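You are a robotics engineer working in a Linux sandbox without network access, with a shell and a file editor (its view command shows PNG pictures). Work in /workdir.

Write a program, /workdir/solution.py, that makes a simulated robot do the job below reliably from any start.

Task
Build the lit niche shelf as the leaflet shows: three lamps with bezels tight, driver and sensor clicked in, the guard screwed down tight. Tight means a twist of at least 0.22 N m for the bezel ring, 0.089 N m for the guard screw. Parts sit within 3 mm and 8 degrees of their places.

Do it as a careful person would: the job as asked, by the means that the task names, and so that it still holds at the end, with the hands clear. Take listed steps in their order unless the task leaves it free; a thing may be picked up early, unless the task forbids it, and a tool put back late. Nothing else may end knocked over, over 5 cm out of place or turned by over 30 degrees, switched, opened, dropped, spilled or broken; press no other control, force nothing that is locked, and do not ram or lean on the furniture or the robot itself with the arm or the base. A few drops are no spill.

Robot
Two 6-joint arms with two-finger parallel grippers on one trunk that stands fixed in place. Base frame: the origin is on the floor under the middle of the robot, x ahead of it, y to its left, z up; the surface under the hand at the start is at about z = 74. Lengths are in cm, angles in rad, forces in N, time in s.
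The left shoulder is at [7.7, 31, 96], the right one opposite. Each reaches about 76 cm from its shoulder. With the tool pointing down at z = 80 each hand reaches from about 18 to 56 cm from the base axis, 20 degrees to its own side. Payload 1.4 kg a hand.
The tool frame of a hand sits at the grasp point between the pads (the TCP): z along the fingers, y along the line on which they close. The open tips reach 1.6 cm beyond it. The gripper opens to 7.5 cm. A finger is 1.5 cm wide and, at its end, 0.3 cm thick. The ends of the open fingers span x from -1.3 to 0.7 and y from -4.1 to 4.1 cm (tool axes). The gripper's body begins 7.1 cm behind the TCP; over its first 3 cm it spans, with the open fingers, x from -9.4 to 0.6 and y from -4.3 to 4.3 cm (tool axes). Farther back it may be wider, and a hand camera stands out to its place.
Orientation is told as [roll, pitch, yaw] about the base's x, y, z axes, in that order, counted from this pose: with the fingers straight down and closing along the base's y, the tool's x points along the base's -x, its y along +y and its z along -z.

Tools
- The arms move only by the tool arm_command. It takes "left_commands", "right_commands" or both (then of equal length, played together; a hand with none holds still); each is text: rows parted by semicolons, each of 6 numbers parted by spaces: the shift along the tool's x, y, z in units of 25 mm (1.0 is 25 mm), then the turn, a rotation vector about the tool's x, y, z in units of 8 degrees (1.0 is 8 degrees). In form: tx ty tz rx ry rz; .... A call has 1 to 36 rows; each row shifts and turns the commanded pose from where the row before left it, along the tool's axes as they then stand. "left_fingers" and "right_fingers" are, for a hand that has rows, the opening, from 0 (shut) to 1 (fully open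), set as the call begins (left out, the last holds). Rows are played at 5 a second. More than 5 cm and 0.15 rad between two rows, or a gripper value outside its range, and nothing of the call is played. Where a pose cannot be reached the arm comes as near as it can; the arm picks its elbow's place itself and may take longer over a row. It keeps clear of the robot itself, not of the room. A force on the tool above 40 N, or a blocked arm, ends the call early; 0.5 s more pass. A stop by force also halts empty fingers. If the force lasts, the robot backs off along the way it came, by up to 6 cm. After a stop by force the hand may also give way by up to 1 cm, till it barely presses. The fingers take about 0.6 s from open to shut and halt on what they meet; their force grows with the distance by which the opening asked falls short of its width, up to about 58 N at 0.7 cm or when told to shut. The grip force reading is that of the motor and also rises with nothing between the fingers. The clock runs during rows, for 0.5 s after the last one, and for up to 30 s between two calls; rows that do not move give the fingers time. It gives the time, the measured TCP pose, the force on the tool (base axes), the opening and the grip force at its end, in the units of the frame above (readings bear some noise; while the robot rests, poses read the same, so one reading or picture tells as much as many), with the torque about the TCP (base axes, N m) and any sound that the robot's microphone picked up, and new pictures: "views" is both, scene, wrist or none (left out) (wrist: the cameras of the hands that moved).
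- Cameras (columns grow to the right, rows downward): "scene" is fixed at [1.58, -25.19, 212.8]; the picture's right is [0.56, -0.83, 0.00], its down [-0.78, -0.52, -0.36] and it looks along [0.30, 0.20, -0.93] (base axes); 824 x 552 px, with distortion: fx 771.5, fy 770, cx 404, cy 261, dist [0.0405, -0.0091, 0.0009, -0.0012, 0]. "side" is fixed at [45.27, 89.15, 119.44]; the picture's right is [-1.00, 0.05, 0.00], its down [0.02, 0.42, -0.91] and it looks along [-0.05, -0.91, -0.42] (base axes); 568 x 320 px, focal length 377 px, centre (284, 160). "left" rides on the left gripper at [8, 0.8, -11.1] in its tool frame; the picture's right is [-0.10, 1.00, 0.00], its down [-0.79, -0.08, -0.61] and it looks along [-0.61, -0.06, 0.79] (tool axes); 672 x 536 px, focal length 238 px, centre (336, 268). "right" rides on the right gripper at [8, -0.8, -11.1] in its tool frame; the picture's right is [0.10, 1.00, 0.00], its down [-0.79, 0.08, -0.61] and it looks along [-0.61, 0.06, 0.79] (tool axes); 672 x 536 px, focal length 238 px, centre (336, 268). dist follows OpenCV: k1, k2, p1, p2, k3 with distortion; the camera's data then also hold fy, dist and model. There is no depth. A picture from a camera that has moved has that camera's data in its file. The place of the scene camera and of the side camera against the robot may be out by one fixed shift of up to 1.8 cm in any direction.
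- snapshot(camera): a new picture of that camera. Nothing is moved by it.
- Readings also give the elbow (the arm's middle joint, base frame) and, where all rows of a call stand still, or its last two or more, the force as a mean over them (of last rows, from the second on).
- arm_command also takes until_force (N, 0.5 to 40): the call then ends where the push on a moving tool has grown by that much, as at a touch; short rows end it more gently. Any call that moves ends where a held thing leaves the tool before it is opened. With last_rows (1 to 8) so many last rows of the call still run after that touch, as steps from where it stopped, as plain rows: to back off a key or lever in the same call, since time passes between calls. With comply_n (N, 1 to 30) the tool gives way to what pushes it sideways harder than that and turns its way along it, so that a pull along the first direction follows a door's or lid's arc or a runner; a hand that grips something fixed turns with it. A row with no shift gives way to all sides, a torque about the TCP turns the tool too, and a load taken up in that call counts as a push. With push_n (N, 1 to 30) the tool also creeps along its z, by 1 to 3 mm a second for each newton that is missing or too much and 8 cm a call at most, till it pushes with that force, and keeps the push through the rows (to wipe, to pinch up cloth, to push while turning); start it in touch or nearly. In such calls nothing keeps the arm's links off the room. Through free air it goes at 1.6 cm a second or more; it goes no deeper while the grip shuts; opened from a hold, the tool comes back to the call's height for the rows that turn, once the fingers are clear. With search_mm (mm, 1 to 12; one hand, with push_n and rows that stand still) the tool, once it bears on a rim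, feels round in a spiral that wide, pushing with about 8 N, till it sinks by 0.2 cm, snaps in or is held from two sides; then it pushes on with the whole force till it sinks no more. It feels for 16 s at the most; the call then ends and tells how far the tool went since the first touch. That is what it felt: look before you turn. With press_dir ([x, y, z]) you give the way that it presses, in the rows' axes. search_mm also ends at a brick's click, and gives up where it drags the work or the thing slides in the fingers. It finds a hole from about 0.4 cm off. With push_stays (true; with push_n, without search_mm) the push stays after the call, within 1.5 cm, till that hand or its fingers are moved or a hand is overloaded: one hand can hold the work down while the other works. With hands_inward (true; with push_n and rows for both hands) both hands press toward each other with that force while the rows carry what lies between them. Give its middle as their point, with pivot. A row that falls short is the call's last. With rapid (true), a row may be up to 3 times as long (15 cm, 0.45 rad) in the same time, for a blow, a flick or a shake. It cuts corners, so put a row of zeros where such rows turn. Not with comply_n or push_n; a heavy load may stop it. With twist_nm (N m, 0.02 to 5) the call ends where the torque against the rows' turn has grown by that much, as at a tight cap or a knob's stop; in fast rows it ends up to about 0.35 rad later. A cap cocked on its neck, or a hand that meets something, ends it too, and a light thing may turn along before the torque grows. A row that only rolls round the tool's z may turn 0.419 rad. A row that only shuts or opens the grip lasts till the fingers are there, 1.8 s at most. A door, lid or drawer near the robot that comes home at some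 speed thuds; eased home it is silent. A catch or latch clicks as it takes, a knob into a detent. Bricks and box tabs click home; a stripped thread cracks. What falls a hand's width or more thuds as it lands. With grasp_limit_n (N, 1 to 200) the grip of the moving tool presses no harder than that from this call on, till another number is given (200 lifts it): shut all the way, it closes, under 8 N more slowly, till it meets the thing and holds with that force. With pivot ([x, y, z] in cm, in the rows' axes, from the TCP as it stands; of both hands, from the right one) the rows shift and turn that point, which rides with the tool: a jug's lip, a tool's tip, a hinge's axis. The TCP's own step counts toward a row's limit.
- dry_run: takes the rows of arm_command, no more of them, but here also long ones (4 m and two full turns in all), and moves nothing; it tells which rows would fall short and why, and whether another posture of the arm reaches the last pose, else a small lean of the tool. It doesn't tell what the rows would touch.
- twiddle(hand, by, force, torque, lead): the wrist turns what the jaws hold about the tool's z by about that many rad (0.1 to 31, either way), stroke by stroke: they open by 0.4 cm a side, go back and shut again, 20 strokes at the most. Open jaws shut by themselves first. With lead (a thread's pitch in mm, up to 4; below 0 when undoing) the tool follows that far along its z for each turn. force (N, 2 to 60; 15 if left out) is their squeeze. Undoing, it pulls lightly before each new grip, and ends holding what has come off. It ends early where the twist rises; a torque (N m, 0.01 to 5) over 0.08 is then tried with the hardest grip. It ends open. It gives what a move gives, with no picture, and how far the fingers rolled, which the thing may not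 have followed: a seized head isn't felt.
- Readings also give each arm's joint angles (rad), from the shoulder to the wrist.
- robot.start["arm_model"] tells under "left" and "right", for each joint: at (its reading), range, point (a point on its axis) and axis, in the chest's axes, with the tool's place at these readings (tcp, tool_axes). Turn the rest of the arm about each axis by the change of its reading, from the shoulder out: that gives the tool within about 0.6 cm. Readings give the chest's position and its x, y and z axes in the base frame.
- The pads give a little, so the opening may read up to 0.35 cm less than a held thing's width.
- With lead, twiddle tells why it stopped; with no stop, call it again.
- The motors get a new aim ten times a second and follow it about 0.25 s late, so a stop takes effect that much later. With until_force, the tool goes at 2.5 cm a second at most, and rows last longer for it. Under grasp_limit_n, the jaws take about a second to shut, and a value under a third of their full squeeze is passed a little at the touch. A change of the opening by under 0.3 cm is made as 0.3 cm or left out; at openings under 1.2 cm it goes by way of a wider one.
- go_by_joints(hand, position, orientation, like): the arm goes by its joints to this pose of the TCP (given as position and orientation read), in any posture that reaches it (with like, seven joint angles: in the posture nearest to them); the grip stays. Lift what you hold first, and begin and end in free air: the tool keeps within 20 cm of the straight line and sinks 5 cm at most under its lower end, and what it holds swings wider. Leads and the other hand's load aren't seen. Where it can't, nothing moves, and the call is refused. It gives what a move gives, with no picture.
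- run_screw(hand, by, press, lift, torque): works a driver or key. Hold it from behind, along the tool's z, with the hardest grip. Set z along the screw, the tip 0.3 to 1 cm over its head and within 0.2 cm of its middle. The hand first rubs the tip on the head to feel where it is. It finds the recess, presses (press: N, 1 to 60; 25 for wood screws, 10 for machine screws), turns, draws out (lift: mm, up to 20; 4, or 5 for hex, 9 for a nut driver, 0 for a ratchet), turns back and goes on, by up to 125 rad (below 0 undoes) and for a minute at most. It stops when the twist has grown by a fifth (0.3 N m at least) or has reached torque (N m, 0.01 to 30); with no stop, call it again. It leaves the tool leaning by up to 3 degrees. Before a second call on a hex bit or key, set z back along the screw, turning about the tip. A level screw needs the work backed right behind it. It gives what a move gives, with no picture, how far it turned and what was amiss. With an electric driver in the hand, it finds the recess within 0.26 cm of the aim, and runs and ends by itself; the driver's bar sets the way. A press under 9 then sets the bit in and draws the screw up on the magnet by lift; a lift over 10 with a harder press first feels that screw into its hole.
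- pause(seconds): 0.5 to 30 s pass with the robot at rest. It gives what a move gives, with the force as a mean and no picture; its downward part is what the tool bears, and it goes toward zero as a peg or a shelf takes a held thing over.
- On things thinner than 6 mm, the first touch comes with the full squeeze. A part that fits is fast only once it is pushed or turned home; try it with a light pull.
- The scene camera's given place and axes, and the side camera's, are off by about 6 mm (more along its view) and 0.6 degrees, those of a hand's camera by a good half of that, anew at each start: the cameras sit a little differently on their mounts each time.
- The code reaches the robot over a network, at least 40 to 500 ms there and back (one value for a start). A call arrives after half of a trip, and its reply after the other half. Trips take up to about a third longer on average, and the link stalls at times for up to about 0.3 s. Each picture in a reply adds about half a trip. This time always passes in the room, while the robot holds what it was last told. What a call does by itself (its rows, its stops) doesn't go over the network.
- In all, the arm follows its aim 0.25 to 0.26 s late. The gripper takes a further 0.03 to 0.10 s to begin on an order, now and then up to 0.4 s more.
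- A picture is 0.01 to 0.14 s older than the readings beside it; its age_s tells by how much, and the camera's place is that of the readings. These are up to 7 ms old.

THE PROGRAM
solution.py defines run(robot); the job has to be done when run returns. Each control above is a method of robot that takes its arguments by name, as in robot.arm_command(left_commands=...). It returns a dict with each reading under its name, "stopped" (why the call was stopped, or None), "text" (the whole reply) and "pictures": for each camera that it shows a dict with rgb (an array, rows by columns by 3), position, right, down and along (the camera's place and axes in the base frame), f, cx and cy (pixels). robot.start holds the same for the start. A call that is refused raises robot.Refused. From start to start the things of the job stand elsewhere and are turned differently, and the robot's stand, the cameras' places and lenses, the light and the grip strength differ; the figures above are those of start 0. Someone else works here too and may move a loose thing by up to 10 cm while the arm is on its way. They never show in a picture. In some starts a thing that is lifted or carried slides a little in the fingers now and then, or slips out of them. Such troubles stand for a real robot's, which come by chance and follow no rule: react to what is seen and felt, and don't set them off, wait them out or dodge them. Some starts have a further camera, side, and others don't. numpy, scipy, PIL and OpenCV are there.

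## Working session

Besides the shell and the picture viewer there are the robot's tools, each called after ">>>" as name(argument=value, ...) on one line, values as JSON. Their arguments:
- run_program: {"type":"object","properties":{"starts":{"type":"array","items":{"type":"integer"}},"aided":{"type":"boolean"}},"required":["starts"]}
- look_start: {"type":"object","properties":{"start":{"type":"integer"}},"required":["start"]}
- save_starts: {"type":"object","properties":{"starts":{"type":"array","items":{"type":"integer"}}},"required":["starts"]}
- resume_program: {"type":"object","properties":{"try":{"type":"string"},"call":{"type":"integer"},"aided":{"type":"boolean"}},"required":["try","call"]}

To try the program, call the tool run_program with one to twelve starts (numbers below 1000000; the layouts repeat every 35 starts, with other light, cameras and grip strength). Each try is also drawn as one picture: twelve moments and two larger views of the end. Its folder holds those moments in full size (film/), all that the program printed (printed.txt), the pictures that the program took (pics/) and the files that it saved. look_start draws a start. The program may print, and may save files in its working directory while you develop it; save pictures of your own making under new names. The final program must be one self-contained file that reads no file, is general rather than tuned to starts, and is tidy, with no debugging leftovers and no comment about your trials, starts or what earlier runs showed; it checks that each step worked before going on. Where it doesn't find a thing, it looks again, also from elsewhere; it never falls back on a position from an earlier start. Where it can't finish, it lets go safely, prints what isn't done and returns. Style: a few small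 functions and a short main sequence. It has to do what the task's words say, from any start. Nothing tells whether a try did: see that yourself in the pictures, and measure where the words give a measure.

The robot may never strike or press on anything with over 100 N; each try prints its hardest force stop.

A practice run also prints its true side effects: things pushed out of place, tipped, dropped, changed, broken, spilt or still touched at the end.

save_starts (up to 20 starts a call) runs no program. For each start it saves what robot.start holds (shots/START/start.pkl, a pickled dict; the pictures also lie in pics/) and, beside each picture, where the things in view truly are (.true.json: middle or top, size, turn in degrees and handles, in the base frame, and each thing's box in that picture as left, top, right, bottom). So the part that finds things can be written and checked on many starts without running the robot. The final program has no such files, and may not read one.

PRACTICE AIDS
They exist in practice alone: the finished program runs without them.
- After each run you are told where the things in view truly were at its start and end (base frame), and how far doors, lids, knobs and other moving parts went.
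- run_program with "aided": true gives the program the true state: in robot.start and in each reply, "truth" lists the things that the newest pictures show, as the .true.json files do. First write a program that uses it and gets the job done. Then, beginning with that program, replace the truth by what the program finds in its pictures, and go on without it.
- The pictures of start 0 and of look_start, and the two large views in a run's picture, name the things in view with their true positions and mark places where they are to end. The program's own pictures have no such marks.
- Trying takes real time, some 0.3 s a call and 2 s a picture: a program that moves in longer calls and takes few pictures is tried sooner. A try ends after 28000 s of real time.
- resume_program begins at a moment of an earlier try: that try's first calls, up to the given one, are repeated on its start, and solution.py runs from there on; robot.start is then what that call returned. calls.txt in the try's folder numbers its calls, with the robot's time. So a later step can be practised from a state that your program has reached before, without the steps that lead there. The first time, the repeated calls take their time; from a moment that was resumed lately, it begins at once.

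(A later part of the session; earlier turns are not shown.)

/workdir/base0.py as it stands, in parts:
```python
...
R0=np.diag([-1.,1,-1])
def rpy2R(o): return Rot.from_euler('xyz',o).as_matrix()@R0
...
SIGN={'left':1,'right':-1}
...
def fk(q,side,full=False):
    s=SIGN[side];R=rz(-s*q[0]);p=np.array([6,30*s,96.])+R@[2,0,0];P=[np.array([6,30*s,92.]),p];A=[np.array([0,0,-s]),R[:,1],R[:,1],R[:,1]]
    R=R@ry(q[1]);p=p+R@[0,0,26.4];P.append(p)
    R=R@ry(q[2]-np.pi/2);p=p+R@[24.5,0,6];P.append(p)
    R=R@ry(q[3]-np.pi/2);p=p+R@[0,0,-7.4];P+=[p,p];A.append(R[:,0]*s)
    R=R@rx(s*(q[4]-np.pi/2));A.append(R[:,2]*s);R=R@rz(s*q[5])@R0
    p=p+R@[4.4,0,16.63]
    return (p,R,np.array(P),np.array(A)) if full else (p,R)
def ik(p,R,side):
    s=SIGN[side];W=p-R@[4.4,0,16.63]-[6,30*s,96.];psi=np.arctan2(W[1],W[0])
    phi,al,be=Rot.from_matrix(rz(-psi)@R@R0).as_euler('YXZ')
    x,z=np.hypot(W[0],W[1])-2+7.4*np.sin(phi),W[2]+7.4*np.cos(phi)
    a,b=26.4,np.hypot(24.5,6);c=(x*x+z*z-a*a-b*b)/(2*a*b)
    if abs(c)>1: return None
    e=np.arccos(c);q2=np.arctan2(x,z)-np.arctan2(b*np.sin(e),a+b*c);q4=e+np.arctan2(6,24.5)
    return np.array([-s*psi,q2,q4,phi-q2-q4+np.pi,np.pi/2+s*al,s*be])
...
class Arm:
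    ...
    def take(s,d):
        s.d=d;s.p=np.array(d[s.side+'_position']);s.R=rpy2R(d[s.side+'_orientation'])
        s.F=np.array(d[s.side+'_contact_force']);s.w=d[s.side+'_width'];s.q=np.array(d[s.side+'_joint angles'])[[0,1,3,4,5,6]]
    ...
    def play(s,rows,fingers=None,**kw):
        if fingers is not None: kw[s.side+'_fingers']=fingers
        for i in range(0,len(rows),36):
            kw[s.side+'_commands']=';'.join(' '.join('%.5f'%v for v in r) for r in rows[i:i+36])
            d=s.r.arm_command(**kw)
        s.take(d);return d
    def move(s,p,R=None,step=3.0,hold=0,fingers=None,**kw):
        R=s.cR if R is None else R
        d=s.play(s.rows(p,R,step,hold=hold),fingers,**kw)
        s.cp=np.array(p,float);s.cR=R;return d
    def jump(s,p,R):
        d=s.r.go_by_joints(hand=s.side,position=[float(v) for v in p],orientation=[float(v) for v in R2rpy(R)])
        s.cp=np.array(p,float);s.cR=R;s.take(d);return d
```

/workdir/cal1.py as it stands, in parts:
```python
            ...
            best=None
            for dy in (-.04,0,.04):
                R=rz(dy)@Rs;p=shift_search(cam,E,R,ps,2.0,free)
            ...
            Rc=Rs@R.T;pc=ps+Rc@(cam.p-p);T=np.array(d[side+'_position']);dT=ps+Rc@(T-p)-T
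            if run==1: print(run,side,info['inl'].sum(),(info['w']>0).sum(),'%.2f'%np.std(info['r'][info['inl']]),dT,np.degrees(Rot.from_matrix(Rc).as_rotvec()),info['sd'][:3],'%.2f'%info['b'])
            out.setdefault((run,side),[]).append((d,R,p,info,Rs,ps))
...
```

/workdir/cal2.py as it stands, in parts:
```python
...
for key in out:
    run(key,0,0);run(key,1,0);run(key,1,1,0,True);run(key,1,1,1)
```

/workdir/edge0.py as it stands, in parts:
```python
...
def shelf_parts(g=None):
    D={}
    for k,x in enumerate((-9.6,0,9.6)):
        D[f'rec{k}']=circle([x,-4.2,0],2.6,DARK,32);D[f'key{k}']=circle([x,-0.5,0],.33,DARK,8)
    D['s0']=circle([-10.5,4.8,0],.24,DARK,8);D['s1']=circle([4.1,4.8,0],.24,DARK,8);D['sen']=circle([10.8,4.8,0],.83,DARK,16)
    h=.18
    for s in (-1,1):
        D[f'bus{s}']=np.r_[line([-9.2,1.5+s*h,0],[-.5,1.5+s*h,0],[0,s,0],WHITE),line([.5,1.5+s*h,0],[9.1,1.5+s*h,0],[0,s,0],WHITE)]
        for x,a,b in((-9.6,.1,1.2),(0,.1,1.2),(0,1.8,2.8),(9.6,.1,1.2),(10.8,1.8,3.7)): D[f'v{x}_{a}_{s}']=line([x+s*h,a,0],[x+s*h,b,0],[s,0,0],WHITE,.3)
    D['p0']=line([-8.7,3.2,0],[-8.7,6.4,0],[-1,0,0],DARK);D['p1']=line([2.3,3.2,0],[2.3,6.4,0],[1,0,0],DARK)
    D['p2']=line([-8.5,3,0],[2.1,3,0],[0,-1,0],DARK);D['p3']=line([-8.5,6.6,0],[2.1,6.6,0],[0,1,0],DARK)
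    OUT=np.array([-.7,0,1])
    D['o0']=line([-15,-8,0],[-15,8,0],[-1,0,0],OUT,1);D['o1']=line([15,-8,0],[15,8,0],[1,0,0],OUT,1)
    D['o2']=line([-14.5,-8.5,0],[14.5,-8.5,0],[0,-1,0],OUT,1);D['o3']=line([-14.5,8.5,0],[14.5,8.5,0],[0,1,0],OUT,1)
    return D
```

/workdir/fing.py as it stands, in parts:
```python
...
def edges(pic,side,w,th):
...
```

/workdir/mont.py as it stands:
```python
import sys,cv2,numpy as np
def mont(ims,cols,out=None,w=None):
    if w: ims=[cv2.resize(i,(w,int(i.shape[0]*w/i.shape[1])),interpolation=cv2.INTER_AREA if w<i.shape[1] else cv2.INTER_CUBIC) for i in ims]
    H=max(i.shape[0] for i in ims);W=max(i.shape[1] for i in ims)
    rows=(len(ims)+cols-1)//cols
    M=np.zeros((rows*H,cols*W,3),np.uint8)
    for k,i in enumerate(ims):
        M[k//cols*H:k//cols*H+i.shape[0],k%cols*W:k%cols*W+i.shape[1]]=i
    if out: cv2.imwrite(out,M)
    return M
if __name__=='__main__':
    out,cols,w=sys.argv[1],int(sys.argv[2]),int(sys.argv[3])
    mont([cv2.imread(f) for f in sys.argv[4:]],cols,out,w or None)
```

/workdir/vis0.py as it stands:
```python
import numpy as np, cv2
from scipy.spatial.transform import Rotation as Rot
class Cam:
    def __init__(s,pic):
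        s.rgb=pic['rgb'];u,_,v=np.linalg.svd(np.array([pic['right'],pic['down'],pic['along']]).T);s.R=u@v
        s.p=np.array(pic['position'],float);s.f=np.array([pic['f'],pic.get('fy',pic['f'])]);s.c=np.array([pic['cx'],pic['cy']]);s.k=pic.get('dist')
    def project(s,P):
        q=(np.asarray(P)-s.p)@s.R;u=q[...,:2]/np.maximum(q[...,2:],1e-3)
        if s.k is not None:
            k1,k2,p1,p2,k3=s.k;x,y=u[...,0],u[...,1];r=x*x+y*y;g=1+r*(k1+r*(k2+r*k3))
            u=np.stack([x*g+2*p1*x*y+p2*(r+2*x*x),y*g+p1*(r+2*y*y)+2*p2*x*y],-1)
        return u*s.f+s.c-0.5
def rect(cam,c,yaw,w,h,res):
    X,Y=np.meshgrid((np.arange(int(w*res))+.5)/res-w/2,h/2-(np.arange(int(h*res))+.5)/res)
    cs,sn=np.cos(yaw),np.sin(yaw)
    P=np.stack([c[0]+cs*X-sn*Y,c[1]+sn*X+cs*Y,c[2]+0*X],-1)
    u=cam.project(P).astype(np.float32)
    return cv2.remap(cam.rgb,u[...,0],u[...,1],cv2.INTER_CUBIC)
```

```bash
cd /workdir; sed -i 's/circle(\[x,-4.2,0\],2.6,/circle([x,-4.2,0],2.64,/; s/0\],.33,DARK/0],.32,DARK/; s/0\],.24,DARK/0],.21,DARK/g; s/0\],.83,DARK/0],.81,DARK/; s/h=.18/h=.15/; s/-8.7,/-8.74,/g; s/\[2.3,/[2.34,/g; s/,3,0\]/,2.96,0]/g; s/,6.6,0\]/,6.64,0]/g' edge0.py; sed -i 's/if run==1: print/if 0: print/; s/for dy in (-.04,0,.04)/for dy in (-.03,.03)/' cal1.py; python3 cal1.py; 
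python3 - <<'E'
from edge0 import *
np.set_printoptions(precision=3,suppress=True,linewidth=190)
out=pickle.load(open('cal1.pkl','rb'))
for k,L in out.items(): print(k,np.mean([x[3]['b'] for x in L]).round(2),np.std([x[3]['b'] for x in L]).round(2),np.mean([np.std(x[3]['r'][x[3]['inl']]) for x in L]).round(2))
# intrinsics test
from scipy.optimize import least_squares
D=shelf_parts();E=np.concatenate(list(D.values()))
for k,L in out.items():
    H=np.zeros((4,4));b=np.zeros(4)
    for d,R,p,info,Rs,ps in L:
        cam=Cam(d['pictures'][k[1]]);P=E[:,:3]@R.T+p;u=cam.project(P);n=info['n'];i=info['inl']
        G=np.stack([((cam.project(P+1e-3*e)-u)*n).sum(1)*1e3 for e in np.eye(3)],1)
        J=np.c_[G,np.cross(P-p,G),np.sign(E[:,9:].sum(1))][i];v=(u-cam.c)/cam.f
        K=np.c_[(v*n).sum(1),n,(v*n).sum(1)*(v*v).sum(1)*238][i];K=K-J@np.linalg.lstsq(J,K,rcond=None)[0]
        H+=K.T@K;b+=K.T@info['r'][i]
    print(k,'df,dcx,dcy,k1',np.linalg.solve(H,b))
E
sed -i 's/run(key,0,0);run(key,1,0);run(key,1,1,0,True);run(key,1,1,1)/run(key,0,0);run(key,1,1,0,True)/' cal2.py; python3 cal2.py
```

```text
(1, 'left') -0.08 0.06 0.23
(1, 'right') -0.03 0.06 0.26
(14, 'left') -0.09 0.05 0.24
(14, 'right') -0.23 0.06 0.27
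(16, 'left') -0.17 0.07 0.24
(16, 'right') -0.11 0.05 0.26
(1, 'left') df,dcx,dcy,k1 [ 0.056  0.086  0.103 -0.   ]
(1, 'right') df,dcx,dcy,k1 [ 0.037 -0.103 -0.052  0.   ]
(14, 'left') df,dcx,dcy,k1 [-0.418 -0.05  -0.368 -0.001]
(14, 'right') df,dcx,dcy,k1 [-1.089  0.18  -1.085 -0.   ]
(16, 'left') df,dcx,dcy,k1 [0.462 0.044 0.068 0.001]
(16, 'right') df,dcx,dcy,k1 [ 0.975 -0.276  0.408  0.001]
rec0 [ 0.01   0.004 -0.014]; key0 [ 0.013  0.004 -0.015]; rec1 [ 0.006 -0.003 -0.008]; key1 [ 0.01   0.011 -0.008]; rec2 [-0.003 -0.008 -0.   ]; key2 [ 0.001 -0.001 -0.01 ]; s0 [ 0.024 -0.014 -0.007]; s1 [ 0.012 -0.013 -0.01 ]; sen [ 0.003 -0.023 -0.008]; bus-1 0.005; v-9.6_0.1_-1 0.021; v0_0.1_-1 0.016; v0_1.8_-1 0.015; v9.6_0.1_-1 0.010; v10.8_1.8_-1 0.008; bus1 0.011; v-9.6_0.1_1 -0.001; v0_0.1_1 0.005; v0_1.8_1 0.007; v9.6_0.1_1 0.006; v10.8_1.8_1 0.011; p0 -0.000; p1 -0.015; p2 0.001; p3 -0.008; o0 0.001; o1 0.012; o2 0.039; o3 -0.004; 
(1, 'left') 0 0 0 rms [0.066 0.105 0.071 0.163 0.23  0.131]
(1, 'left') 1 1 0 rms [0.039 0.058 0.054 0.126 0.209 0.095]
  off [-0.073 -0.517  0.464 -1.825  0.005  0.498] cam [ 0.053 -0.261  0.072] [-0.143  0.294  0.068] sh [ 0.669 -0.067 -0.001] 
  flex [-0.     0.11  -0.222  0.814  0.766 -0.   ] back [-0.113 -0.061 -0.05  -0.027 -0.023 -0.046] slope [-0.  0. -0. -0. -0. -0.]
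(1, 'right') 0 0 0 rms [0.1   0.116 0.072 0.148 0.157 0.136]
(1, 'right') 1 1 0 rms [0.065 0.079 0.069 0.143 0.144 0.109]
  off [ 0.125  1.322 -1.718  3.066  3.067 -2.329] cam [0.061 0.173 0.291] [-0.224 -0.19  -0.083] sh [-0.35  -0.539 -0.015] 
  flex [-0.     0.004 -0.086  0.904 -0.142 -0.   ] back [-0.139 -0.033 -0.008  0.002 -0.007  0.022] slope [-0.  0. -0.  0.  0.  0.]
(14, 'left') 0 0 0 rms [0.041 0.088 0.055 0.151 0.166 0.107]
(14, 'left') 1 1 0 rms [0.034 0.05  0.04  0.108 0.129 0.085]
  off [-0.698 -0.295  0.672 -0.96  -0.51   4.84 ] cam [0.16  0.537 0.239] [-0.13   0.191 -0.134] sh [ 0.357 -0.054  0.001] 
  flex [ 0.     0.082 -0.102  0.443  0.667  0.   ] back [-0.083 -0.019 -0.025 -0.017 -0.035 -0.05 ] slope [ 0.  0. -0.  0. -0.  0.]
(14, 'right') 0 0 0 rms [0.068 0.056 0.047 0.152 0.157 0.126]
(14, 'right') 1 1 0 rms [0.05  0.041 0.036 0.098 0.156 0.077]
  off [ 0.454 -0.144  0.543 -1.212  0.766 -0.94 ] cam [-0.272 -0.127  0.277] [-0.056 -0.01   0.038] sh [0.065 0.049 0.002] 
  flex [0.    0.061 0.044 0.308 0.189 0.   ] back [-0.078 -0.012  0.013 -0.028 -0.065 -0.041] slope [ 0. -0. -0.  0. -0.  0.]
(16, 'left') 0 0 0 rms [0.073 0.075 0.045 0.18  0.256 0.108]
(16, 'left') 1 1 0 rms [0.043 0.058 0.046 0.143 0.211 0.084]
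  off [ 0.693 -0.08   0.053  0.068  2.114 -2.388] cam [-0.387 -0.121  0.021] [-0.023  0.062  0.067] sh [-0.127  0.142 -0.004] 
  flex [-0.     0.043 -0.06   0.671  1.271 -0.   ] back [-0.106 -0.02   0.021 -0.007  0.022 -0.041] slope [-0.  0.  0. -0. -0.  0.]
(16, 'right') 0 0 0 rms [0.069 0.07  0.048 0.159 0.17  0.116]
(16, 'right') 1 1 0 rms [0.062 0.053 0.044 0.104 0.141 0.078]
  off [-1.016  0.721 -0.453  1.382 -0.473 -3.13 ] cam [-0.532 -0.104  0.021] [-0.016  0.285  0.012] sh [-0.12  -0.412 -0.01 ] 
  flex [-0.     0.017  0.026  0.561  0.49   0.   ] back [-0.074 -0.034  0.027 -0.039 -0.039 -0.031] slope [-0.  0. -0. -0. -0. -0.]
```

```bash
cd /workdir; cat base0.py > solution.py; cat >> solution.py <<'E'
def run(robot):
    arms={s:Arm(robot,s) for s in SIGN};log=[];f=open('out.txt','w')
    np.set_printoptions(precision=2,suppress=True,linewidth=190)
    def say(*a): print(*a,file=f,flush=True)
    for s,A in arms.items():
        A.jump([38,57*SIGN[s],88],R0)
        A.move([38,57*SIGN[s],79])
        for w in (1,0.8,0.6,0.4,0.2,0,0.2,0.6,1):
            d=A.move(A.cp,hold=3,fingers=w,views='wrist');log.append(('fing',s,A.cp,A.cR,d))
    A=arms['right']
    def rep(tag):
        qc=ik(A.cp,A.cR,A.side);qm=ik(A.p,A.R,A.side)
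        say(tag,A.cp,A.p,'dq mrad',(qc-qm)*1000,A.F,A.d['right_ft_torque'],A.d['stopped'],A.d['time_s'])
    for ax in (0,2):
        for sg in (1,-1):
            for k in range(7):
                A.move(A.cp+np.eye(3)[ax]*0.1*sg);rep(f'step{ax}{sg}')
    A.take(robot.pause(seconds=3));rep('pause')
    A.move([38,-57,76.2],fingers=0.2);rep('near')
    for k in range(9):
        A.move(A.cp-[0,0,.3]);rep('down')
    A.move([38,-57,78]);rep('up')
    d=A.move([38,-57,73],step=0.3,until_force=4);rep('until');say(d['text'])
    A.play([np.zeros(6)]*2);rep('zero')
    A.play([np.array([0,0,-.4,0,0,0])]*2);rep('up2')
    A.play([np.array([0,0,.2,0,0,0])]);rep('dn.5')
    d=A.jump(A.p,R0);rep('jump0');
    d=A.jump([38,-57,76.5],R0);rep('jump');
    d=A.play([np.zeros(6)]*10,push_n=8);rep('push');say(d['text'])
    A.play([np.zeros(6)]*2);rep('zero')
    A.play([np.array([0,0,-.4,0,0,0])]*2);rep('up2')
    A.play([np.array([0,0,.2,0,0,0])]);rep('dn.5')
    pickle.dump(log,open('log.pkl','wb'))
E
```

```text
(no output)
```

>>> run_program(starts=[16])

```text
start 16: the program ran to its end; ended at 94 s after 72 calls; force stops 0; side effects: none; picture: runs/007_start16/film.png
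truly, at the start (base frame, cm): niche shelf middle [33.7, 4.5, 75.4], turned -88.0 degrees; lamp housing middle [27.3, 47.6, 76.2], turned -90.0 degrees; light module middle [38.0, 45.5, 76.1], turned 177.0 degrees; diffuser middle [52.2, 43.3, 75.1], turned -137.0 degrees; lamp housing middle [27.3, 38.7, 76.2], turned -90.0 degrees; light module middle [37.1, 38.7, 76.2], turned -90.0 degrees; diffuser middle [45.1, 38.7, 75.5], turned -90.0 degrees; lamp housing middle [27.4, 29.7, 76.2], turned -90.0 degrees; light module middle [37.1, 29.7, 76.2], turned -90.0 degrees; diffuser middle [49.3, 26.3, 75.2], turned -125.0 degrees; driver guard middle [41.2, -25.5, 75.5], turned -89.0 degrees; bezel ring middle [26.0, -17.0, 76.0], turned -90.0 degrees; bezel ring middle [26.0, -26.0, 76.0], turned -90.0 degrees; bezel ring middle [27.9, -34.4, 76.0], turned -167.0 degrees; plug-in driver middle [34.0, -20.8, 76.6], turned -90.0 degrees; touch sensor middle [41.3, -37.6, 76.0], turned -137.0 degrees
truly, at the end (base frame, cm): niche shelf middle [33.7, 4.5, 75.4], turned -88.0 degrees; lamp housing middle [27.3, 47.6, 76.2], turned -90.0 degrees; light module middle [38.0, 45.5, 76.1], turned 177.0 degrees; diffuser middle [52.2, 43.3, 75.1], turned -137.0 degrees; lamp housing middle [27.3, 38.7, 76.2], turned -90.0 degrees; light module middle [37.1, 38.7, 76.2], turned -90.0 degrees; diffuser middle [45.1, 38.7, 75.5], turned -90.0 degrees; lamp housing middle [27.4, 29.7, 76.2], turned -90.0 degrees; light module middle [37.1, 29.7, 76.2], turned -90.0 degrees; diffuser middle [49.3, 26.3, 75.2], turned -125.0 degrees; driver guard middle [41.2, -25.5, 75.5], turned -89.0 degrees; bezel ring middle [26.0, -17.0, 76.0], turned -90.0 degrees; bezel ring middle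 [26.0, -26.0, 76.0], turned -90.0 degrees; bezel ring middle [27.9, -34.4, 76.0], turned -167.0 degrees; plug-in driver middle [34.0, -20.8, 76.6], turned -90.0 degrees; touch sensor middle [41.3, -37.6, 76.0], turned -137.0 degrees
```

```bash
cd /workdir; cat $(ls -d runs/*|tail -1)/out.txt | grep -v -e ^left -e ^chest -e elbow -e joint
```

```text
step01 [ 38.1 -57.   79. ] [ 37.96 -57.12  79.1 ] dq mrad [ 1.99  3.36 -2.56 -0.24 -5.8  -0.  ] [-5.4  3.5  0.8] [-0.06, 0.0, 0.04] None 40.4
step01 [ 38.2 -57.   79. ] [ 38.15 -57.14  79.2 ] dq mrad [ 0.79  3.66  1.35 -2.48 -6.82 -1.19] [-3.5  2.   0. ] [-0.03, 0.02, 0.01] None 41.4
step01 [ 38.3 -57.   79. ] [ 38.17 -57.2   79.18] dq mrad [ 3.48  3.34  1.09 -3.07 -5.21  1.49] [-5.7  3.4  0.4] [-0.08, -0.01, 0.01] None 42.3
step01 [ 38.4 -57.   79. ] [ 38.29 -57.16  79.17] dq mrad [ 1.92  4.6  -1.71 -0.36 -6.83 -0.06] [-1.8  1.5 -0.2] [-0.06, 0.01, 0.02] None 43.3
step01 [ 38.5 -57.   79. ] [ 38.42 -57.26  79.24] dq mrad [ 3.72  4.11  2.57 -2.53 -5.64  1.73] [-2.5  1.1  0.7] [-0.02, -0.01, 0.05] None 44.2
step01 [ 38.6 -57.   79. ] [ 38.53 -57.28  79.23] dq mrad [ 3.93  3.15  3.93 -2.94 -5.65  1.95] [-1.9  1.1 -0.5] [-0.05, 0.01, 0.04] None 45.2
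step01 [ 38.7 -57.   79. ] [ 38.64 -57.25  79.19] dq mrad [ 3.12  3.1   2.29 -1.25 -5.65  3.13] [-2.2  1.6 -0.2] [-0.05, 0.01, 0.04] None 46.2
step0-1 [ 38.6 -57.   79. ] [ 38.63 -57.28  79.18] dq mrad [ 2.64 -0.9   9.37 -4.34 -5.65  0.66] [ 0.3 -0.4  0.5] [-0.03, -0.02, 0.0] None 47.1
step0-1 [ 38.5 -57.   79. ] [ 38.44 -57.2   79.03] dq mrad [ 2.34 -2.21  4.85 -2.11 -5.81  0.35] [-0.2 -1.2  0.3] [-0.02, 0.04, 0.01] None 48.1
step0-1 [ 38.4 -57.   79. ] [ 38.43 -57.2   79.02] dq mrad [ 1.18 -5.24 10.12 -4.34 -5.81 -0.81] [ 0.3 -0.1  0.5] [-0.02, 0.02, 0.02] None 49.0
step0-1 [ 38.3 -57.   79. ] [ 38.28 -57.13  78.85] dq mrad [ 0.4  -9.4   9.85 -4.33 -6.55 -2.6 ] [ 1.8 -0.7 -0.3] [-0.01, 0.06, -0.03] None 50.0
step0-1 [ 38.2 -57.   79. ] [ 38.06 -57.1   78.85] dq mrad [ 1.67 -9.07  8.62 -7.61 -5.93 -1.36] [ 6.2 -4.9 -2.6] [-0.03, 0.01, -0.06] None 51.0
step0-1 [ 38.1 -57.   79. ] [ 38.05 -57.03  78.73] dq mrad [ -0.74 -12.29   9.47  -5.24  -5.92  -3.77] [ 2.2 -0.6 -0.4] [-0.05, 0.04, -0.07] None 51.9
step0-1 [ 38. -57.  79.] [ 37.9  -56.98  78.77] dq mrad [-0.98 -8.87  4.75 -3.93 -5.93 -4.  ] [ 2.1 -1.4 -0.2] [-0.03, 0.06, -0.01] None 52.9
step21 [ 38.  -57.   79.1] [ 37.92 -57.02  78.86] dq mrad [-0.91 -8.64  4.07 -1.49 -6.94 -3.92] [ 1.4 -1.1 -0.8] [-0.06, 0.01, -0.04] None 53.9
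step21 [ 38.  -57.   79.2] [ 37.85 -57.    78.96] dq mrad [-0.34 -5.96 -0.95  0.85 -6.95 -3.35] [ 2.3 -0.9 -0.7] [-0.04, 0.03, -0.02] None 54.8
step21 [ 38.  -57.   79.3] [ 37.85 -56.95  78.97] dq mrad [-0.64 -7.4  -2.15  2.3  -5.34 -3.66] [ 0.6 -0.1 -0.1] [-0.03, 0.01, 0.01] None 55.8
step21 [ 38.  -57.   79.4] [ 37.86 -56.93  79.1 ] dq mrad [-1.8  -5.5  -4.4   3.84 -6.95 -3.81] [ 1.3 -1.  -0.9] [-0.03, 0.01, -0.01] None 56.7
step21 [ 38.  -57.   79.5] [ 37.81 -56.88  79.17] dq mrad [-1.65 -5.18 -6.49  3.61 -5.93 -3.68] [-3.7  3.5 -0.4] [-0.04, 0.03, 0.0] None 57.7
step21 [ 38.  -57.   79.6] [ 37.81 -56.94  79.25] dq mrad [-0.51 -6.97 -4.01  2.92 -5.93 -3.53] [ 0.3  0.8 -1.1] [-0.03, 0.0, -0.01] None 58.6
step21 [ 38.  -57.   79.7] [ 37.81 -56.95  79.29] dq mrad [-0.33 -8.15 -4.38  4.48 -5.93 -3.35] [ 0.4  0.4 -1. ] [-0.08, -0.03, 0.03] None 59.6
step2-1 [ 38.  -57.   79.6] [ 37.8  -56.95  79.29] dq mrad [-0.2  -6.22 -3.67  1.84 -5.93 -3.22] [ 0.7 -0.1  0.2] [-0.04, 0.0, 0.02] None 60.6
step2-1 [ 38.  -57.   79.5] [ 37.81 -56.96  79.29] dq mrad [-0.15 -5.15 -1.38 -1.53 -5.93 -3.18] [ 0.9  0.  -0.9] [-0.05, 0.04, -0.01] None 61.5
step2-1 [ 38.  -57.   79.4] [ 37.88 -56.95  79.27] dq mrad [-1.7  -3.76 -0.32 -1.98 -6.95 -3.72] [ 0.5 -0.7 -1.3] [-0.02, 0.06, 0.01] None 62.5
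step2-1 [ 38.  -57.   79.3] [ 37.88 -56.95  79.29] dq mrad [-1.11 -2.9   3.24 -7.58 -5.34 -3.13] [-1.3 -0.4 -0.4] [-0.07, 0.02, -0.02] None 63.5
step2-1 [ 38.  -57.   79.2] [ 37.9  -56.99  79.28] dq mrad [-0.74 -0.3   2.66 -6.81 -5.76 -3.75] [ 0.5 -0.8 -0.6] [-0.02, 0.04, -0.02] None 64.4
step2-1 [ 38.  -57.   79.1] [ 38.02 -57.08  79.23] dq mrad [-1.25 -0.62  5.98 -5.03 -7.2  -4.24] [-0.5  0.4  0.8] [-0.04, 0.04, -0.06] None 65.4
step2-1 [ 38. -57.  79.] [ 38.02 -57.08  79.24] dq mrad [-1.33  1.33  7.08 -8.08 -7.2  -3.32] [ 0.2 -0.9  0.8] [0.02, 0.03, 0.0] None 66.3
pause [ 38. -57.  79.] [ 38.02 -57.07  79.23] dq mrad [-1.51  1.4   6.53 -7.59 -7.2  -3.49] [-0.3 -0.1  1. ] [-0.03, 0.05, -0.01] None 70.1
near [ 38.  -57.   76.2] [ 38.02 -57.04  76.42] dq mrad [-0.42  2.04  5.49 -7.95 -2.8  -2.42] [-1.6  1.2  0.1] [-0.02, -0.01, -0.01] None 71.6
down [ 38.  -57.   75.9] [ 38.   -57.02  76.1 ] dq mrad [-0.14  0.9   6.64 -9.95 -1.78 -2.15] [-2.1  1.8  1.2] [0.03, 0.03, 0.02] None 72.5
down [ 38.  -57.   75.6] [ 38.16 -57.09  75.91] dq mrad [-1.25  3.15  8.2  -7.36 -2.03 -1.25] [0.2 0.8 0.8] [-0.03, 0.03, -0.01] None 73.5
down [ 38.  -57.   75.3] [ 38.14 -57.09  75.73] dq mrad [-0.98  6.23  7.61 -9.86 -2.03 -0.98] [0.3 0.  2.5] [0.02, -0.06, 0.0] None 74.5
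down [ 38. -57.  75.] [ 38.15 -57.09  75.72] dq mrad [ -1.12  11.86   9.7  -17.58  -2.03  -1.12] [-1.4  0.8  3.2] [-0.04, -0.05, 0.03] None 75.4
down [ 38.  -57.   74.7] [ 38.12 -57.13  75.68] dq mrad [ -0.45  18.13   9.19 -22.15  -3.64  -2.45] [-1.1  1.9  5. ] [0.06, -0.01, 0.0] None 76.4
down [ 38.  -57.   74.4] [ 38.08 -57.16  75.68] dq mrad [  1.19  23.9   11.5  -31.4   -2.02  -0.81] [-0.4  0.3  6.2] [0.02, 0.0, -0.03] None 77.3
down [ 38.  -57.   74.1] [ 38.12 -57.13  75.67] dq mrad [ -0.45  30.58  11.53 -36.94  -3.64  -2.45] [-1.   0.9  6.1] [0.03, -0.08, 0.02] None 78.3
down [ 38.  -57.   73.8] [ 38.11 -57.14  75.64] dq mrad [ -0.14  36.49  12.18 -43.5   -3.64  -2.14] [-2.8  1.5  6.6] [0.04, -0.05, 0.03] None 79.3
down [ 38.  -57.   73.5] [ 38.11 -57.14  75.63] dq mrad [ -0.14  42.81  12.95 -50.58  -3.64  -2.14] [-2.6  1.6  9. ] [0.01, -0.09, 0.03] None 80.2
up [ 38. -57.  78.] [ 37.61 -56.76  77.48] dq mrad [  0.58 -12.12  -3.26  -4.82  -1.26  -1.53] [ 0.5 -0.8 -1.8] [0.02, -0.03, 0.02] None 81.4
until [ 38. -57.  73.] [ 37.62 -56.74  77.38] dq mrad [  -0.5    87.65   22.75 -129.42   -2.85   -2.6 ] [-1.2  0.3  0.6] [-0.01, -0.01, -0.04] stopped in row 2 (right hand): the force on the tool changed by as much as was asked; the commanded pose now lies on the row's line, as far along as the tool got 82.6
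time_s: 82.6
right_position: [37.62, -56.74, 77.38]
right_orientation: [0.009, 0.017, -0.002]
right_contact_force: [-1.2, 0.3, 0.6]
right_ft_torque: [-0.01, -0.01, -0.04]
right_width: 1.48
right_grasp_force: 0.0
stopped in row 2 (right hand): the force on the tool changed by as much as was asked; the commanded pose now lies on the row's line, as far along as the tool got
zero [ 38. -57.  73.] [ 37.62 -56.75  77.39] dq mrad [  -0.32   87.61   23.26 -129.9    -2.85   -2.43] [ 0.2  0.6 -0.1] [0.01, 0.0, -0.04] None 83.7
up2 [ 38. -57.  73.] [ 37.56 -56.72  79.27] dq mrad [  -0.05  118.12   46.67 -188.81   -2.82   -2.21] [ 0.3  0.4 -1.3] [-0.01, -0.01, -0.01] None 84.9
dn.5 [ 38. -57.  73.] [ 37.71 -56.86  79.11] dq mrad [  -0.08  117.24   42.92 -174.4    -4.29   -2.15] [ 0.8 -0.5 -0.3] [0.03, 0.03, 0.03] None 85.8
jump0 [ 37.71 -56.86  79.11] [ 37.57 -56.74  78.86] dq mrad [-0.77 -4.77 -3.32  0.67 -1.75 -2.79] [ 3.3 -2.5 -0.4] [-0.01, 0.04, 0.0] None 86.8
jump [ 38.  -57.   76.5] [ 38.02 -57.09  76.72] dq mrad [ 0.74  5.14  0.26 -1.42 -2.03 -1.26] [-3.3  2.9  0.2] [0.0, 0.0, -0.03] None 87.8
push [ 38.  -57.   76.5] [ 38.17 -57.17  75.63] dq mrad [ -0.04 -18.33  -2.44  28.95  -2.66  -2.05] [-1.8  2.2  6.9] [-0.06, -0.05, 0.02] None 90.6
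time_s: 90.6
right_position: [38.17, -57.17, 75.63]
right_orientation: [-0.007, -0.005, -0.002]
right_contact_force: [-1.8, 2.2, 6.9]
right_mean force: [-1.6, 1.29, 5.28]
right_ft_torque: [-0.06, -0.05, 0.02]
right_width: 1.48
right_grasp_force: 0.0
zero [ 38.  -57.   76.5] [ 38.17 -57.17  75.63] dq mrad [ -0.04 -18.33  -2.44  28.95  -2.66  -2.05] [-2.2  2.   6.7] [-0.05, -0.04, 0.04] None 91.7
up2 [ 38.  -57.   76.5] [ 37.99 -57.1   75.85] dq mrad [  0.88 -12.66  -4.55  19.59  -3.22  -1.12] [ 2.6 -2.6 -0.3] [-0.03, -0.02, 0.01] None 92.9
dn.5 [ 38.  -57.   76.5] [ 38.01 -57.13  75.75] dq mrad [  1.58 -14.3   -5.47  23.76  -2.02  -0.42] [ 0.9 -1.   2.1] [0.03, -0.05, 0.04] None 93.9
```

```bash
cd /workdir; cat > stiff.py <<'E'
from base0 import *
np.set_printoptions(precision=3,suppress=True,linewidth=190)
for run in (1,14,16):
  sh,log=pickle.load(open(f'runs/006_start{run}/log.pkl','rb'))
  for side in SIGN:
    X=[];Y=[]
    for tag,s,p,R,d in log:
        if s!=side or tag!='cal':continue
        qc=ik(p,R,s);qm=ik(np.array(d[s+'_position']),rpy2R(d[s+'_orientation']),s);P,_,PP,A=fk(qm,s,True)
        J=np.r_[np.cross(A,(P-PP)/100).T,A.T];X.append(qc-qm);Y.append(-J.T@np.r_[d[s+'_contact_force'],d[s+'_ft_torque']])
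    X,Y=np.array(X),np.array(Y)
    print(run,side,'K',np.array([np.polyfit(X[:,j],Y[:,j],1)[0] for j in range(6)]).round(0),'corr',np.array([np.corrcoef(X[:,j],Y[:,j])[0,1] for j in range(6)]).round(2),'lag',(abs(X-X.mean(0)).mean(0)*1000).round(1),'mean',(X.mean(0)*1000).round(1))
E
python3 stiff.py; cat > fing2.py <<'E'
import sys,io,contextlib
with contextlib.redirect_stdout(io.StringIO()): from fing import *
log=pickle.load(open('runs/007_start16/log.pkl','rb'))
from mont import mont
mont([d['pictures'][s]['rgb'][200:400,140:550,::-1] for t,s,p,R,d in (log[0],log[3],log[9],log[12])],2,'v/m.png')
for side in SIGN:
    L=[d for tag,s,p,R,d in log if s==side and d[s+'_width']>1];W=np.array([d[side+'_width'] for d in L]);print(W)
    for th in np.radians(np.r_[31:33:.25,33:57:1.5]):
        E=np.array([edges(d['pictures'][side],side,w,th) for d,w in zip(L,W)]);p=MOUNT[side][0];o=[]
        if not np.isfinite(E).all(): continue
        for i,j in((0,2),(1,3)):
            gap=E[:,j]-E[:,i];a,b=np.polyfit(W,gap,1);o+=[p[0]-np.sin(th)/a,b/a/2,p[2]+np.cos(th)/a,np.std(gap-a*W-b)*238,(E[:,i]+E[:,j]).mean()/2/a+p[1]]
        print('%.2f'%np.degrees(th),np.array(o).round(2))
E
python3 fing2.py 2>/dev/null
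```

```text
1 left K [30.  7.  7. 39. -2.  6.] corr [ 0.31  0.11  0.06  0.26 -0.09  0.3 ] lag [2.1 5.5 6.1 3.9 3.5 3.1] mean [-0.1  3.2 -5.5  4.1  0.3 -1. ]
1 right K [ 49. -11.  -6.  36.  -3.  12.] corr [ 0.35 -0.14 -0.07  0.28 -0.12  0.38] lag [2.1 6.2 8.9 5.8 4.  4.1] mean [-1.2  0.  -3.8  2.8 -2.3 -1.3]
14 left K [12. 10. -1. 21.  4. -9.] corr [ 0.09  0.15 -0.    0.12  0.15 -0.24] lag [2.1 6.4 6.1 4.5 3.5 2.2] mean [ 1.9  0.2 -2.5  1.5  3.4  0.7]
14 right K [ 30. -23.  25. -29.  -2.   5.] corr [ 0.32 -0.31  0.25 -0.23 -0.08  0.23] lag [2.2 5.9 6.9 4.5 2.5 3.6] mean [-0.2 -4.1  3.6 -3.2  1.1 -0.5]
16 left K [ -1. -22.  41. -31.   3.  -4.] corr [-0.03 -0.33  0.3  -0.25  0.15 -0.18] lag [2.2 5.3 5.9 5.1 3.7 2.8] mean [ 0.3  1.9 -2.9  4.   0.5 -1. ]
16 right K [ 24. -11. -18.  43.  -5.  -1.] corr [ 0.15 -0.13 -0.15  0.27 -0.18 -0.05] lag [1.9 6.1 7.7 4.9 3.5 3.5] mean [-0.   1.  -5.1  4.7 -0.8 -1.7]
[7.49 6.01 4.49 3.   1.48 1.48 4.49 7.49]
31.00 [ 0.38 -0.09  1.6   6.39 -0.03  1.31  0.34  0.05  5.99  0.09]
31.25 [ 0.29 -0.09  1.63  6.82 -0.03  1.04  0.53  0.39  4.46  0.14]
31.50 [ 0.22 -0.08  1.62  6.03 -0.02  0.99  0.56  0.35  4.2   0.14]
31.75 [ 0.17 -0.08  1.58  5.92 -0.01  0.97  0.58  0.28  3.92  0.14]
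32.00 [ 0.08 -0.05  1.59  4.43  0.02  0.88  0.63  0.31  4.    0.14]
32.25 [-0.02 -0.06  1.63  4.89  0.01  0.9   0.63  0.17  3.76  0.13]
32.50 [-0.15 -0.02  1.7   3.42  0.03  0.89  0.54  0.08  8.44  0.03]
32.75 [-0.21 -0.02  1.67  3.76  0.03  0.87  0.66 -0.    3.4   0.13]
33.00 [-0.29 -0.    1.69  2.84  0.04  0.87  0.68 -0.11  2.97  0.14]
34.50 [-0.76  0.05  1.66  2.39  0.07  0.83  0.75 -0.66  5.69 -0.04]
36.00 [-1.11  0.04  1.45  2.72  0.03  0.39  0.99 -0.61 13.32 -0.09]
37.50 [-1.62  0.1   1.44  2.54  0.07  0.8   1.14 -1.71  3.28  0.05]
39.00 [-2.26  0.18  1.57  2.73  0.11  0.93  1.26 -2.37  0.56  0.08]
40.50 [-2.49  0.17  1.18  2.64  0.11 -1.54  2.58  0.07 16.11 -0.  ]
42.00 [-3.01  0.23  1.12  3.29  0.11 -1.15  2.53 -0.94 19.04  0.12]
43.50 [-3.74  0.32  1.27  4.34  0.12 -5.7   4.78  3.33 20.92  0.23]
45.00 [-4.37  0.37  1.26  3.75  0.13 -7.18  5.79  4.07 23.65  0.26]
46.50 [-4.98  0.43  1.21  4.32  0.14 -8.78  6.91  4.82 26.34  0.3 ]
48.00 [ -5.75   0.51   1.27   4.32   0.15 -10.77   8.26   5.79  28.98   0.33]
49.50 [ -6.58   0.59   1.34   4.67   0.17 -29.29  17.76  20.73  25.46   1.14]
51.00 [ -7.36   0.67   1.32   4.96   0.18 -43.99  25.91  30.99  27.66   1.37]
52.50 [ -7.16   0.63   0.51   4.65   0.16 -55.83  32.12  37.86  28.98   1.7 ]
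54.00 [-3.83  0.18 -2.52  0.22  0.09  0.84  2.51 -5.92  0.29  0.  ]
55.50 [-4.11  0.21 -2.8   0.1   0.09  0.2   2.93 -5.76  4.2  -0.06]
[7.49 6.01 4.49 3.   1.48 1.48 4.49 7.49]
31.00 [0.52 0.02 1.41 0.1  0.13 1.04 0.43 0.55 0.16 0.13]
31.25 [0.45 0.02 1.41 0.11 0.13 1.07 0.45 0.39 0.18 0.12]
31.50 [0.4  0.02 1.37 0.17 0.13 1.07 0.47 0.28 0.17 0.13]
31.75 [0.32 0.02 1.37 0.19 0.13 1.05 0.49 0.19 0.25 0.12]
32.00 [0.23 0.02 1.39 0.16 0.13 1.05 0.52 0.09 0.21 0.13]
32.25 [ 0.17  0.01  1.37  0.22  0.13  1.06  0.53 -0.04  0.21  0.12]
32.50 [ 0.11  0.01  1.35  0.14  0.13  1.05  0.55 -0.14  0.18  0.12]
32.75 [ 0.02  0.02  1.37  0.11  0.13  1.04  0.58 -0.22  0.15  0.13]
33.00 [-0.05  0.02  1.36  0.13  0.13  1.05  0.6  -0.33  0.19  0.12]
34.50 [-0.36  0.03  1.13  0.17  0.13  1.07  0.69 -0.95  0.15  0.13]
36.00 [-0.59  0.02  0.78  0.2   0.13  1.08  0.83 -1.53  0.22  0.12]
37.50 [-0.86  0.02  0.49  0.21  0.13  1.11  1.04 -2.07  0.23  0.12]
39.00 [-1.09  0.03  0.18  0.27  0.12  1.12  1.24 -2.56  0.4   0.12]
40.50 [-1.35  0.02 -0.11  0.16  0.12  1.12  1.43 -3.    0.19  0.11]
42.00 [-1.61  0.04 -0.39  0.1   0.13  1.11  1.61 -3.41  0.26  0.11]
43.50 [-1.85  0.06 -0.68  0.09  0.12  1.24  1.89 -3.94 13.18 -0.1 ]
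45.00 [-2.1   0.08 -0.96  0.28  0.12  1.12  1.93 -4.18  0.22  0.11]
46.50 [-2.37  0.09 -1.23  0.31  0.12  1.11  2.09 -4.53  0.3   0.11]
48.00 [-2.61  0.11 -1.52  0.26  0.12  1.09  2.24 -4.85  0.23  0.12]
49.50 [-2.86  0.13 -1.8   0.2   0.12  1.15  2.32 -5.22  0.39  0.14]
51.00 [-3.13  0.15 -2.06  0.28  0.12  1.02  2.49 -5.43  0.21  0.19]
52.50 [-3.38  0.17 -2.34  0.25  0.12  1.01  2.52 -5.71  0.26  0.2 ]
54.00 [-3.67  0.2  -2.6   0.29  0.12  1.01  2.52 -6.    0.22  0.19]
55.50 [-3.9   0.2  -2.9   0.16  0.12 -0.23  3.19 -5.43 15.85  0.2 ]
```

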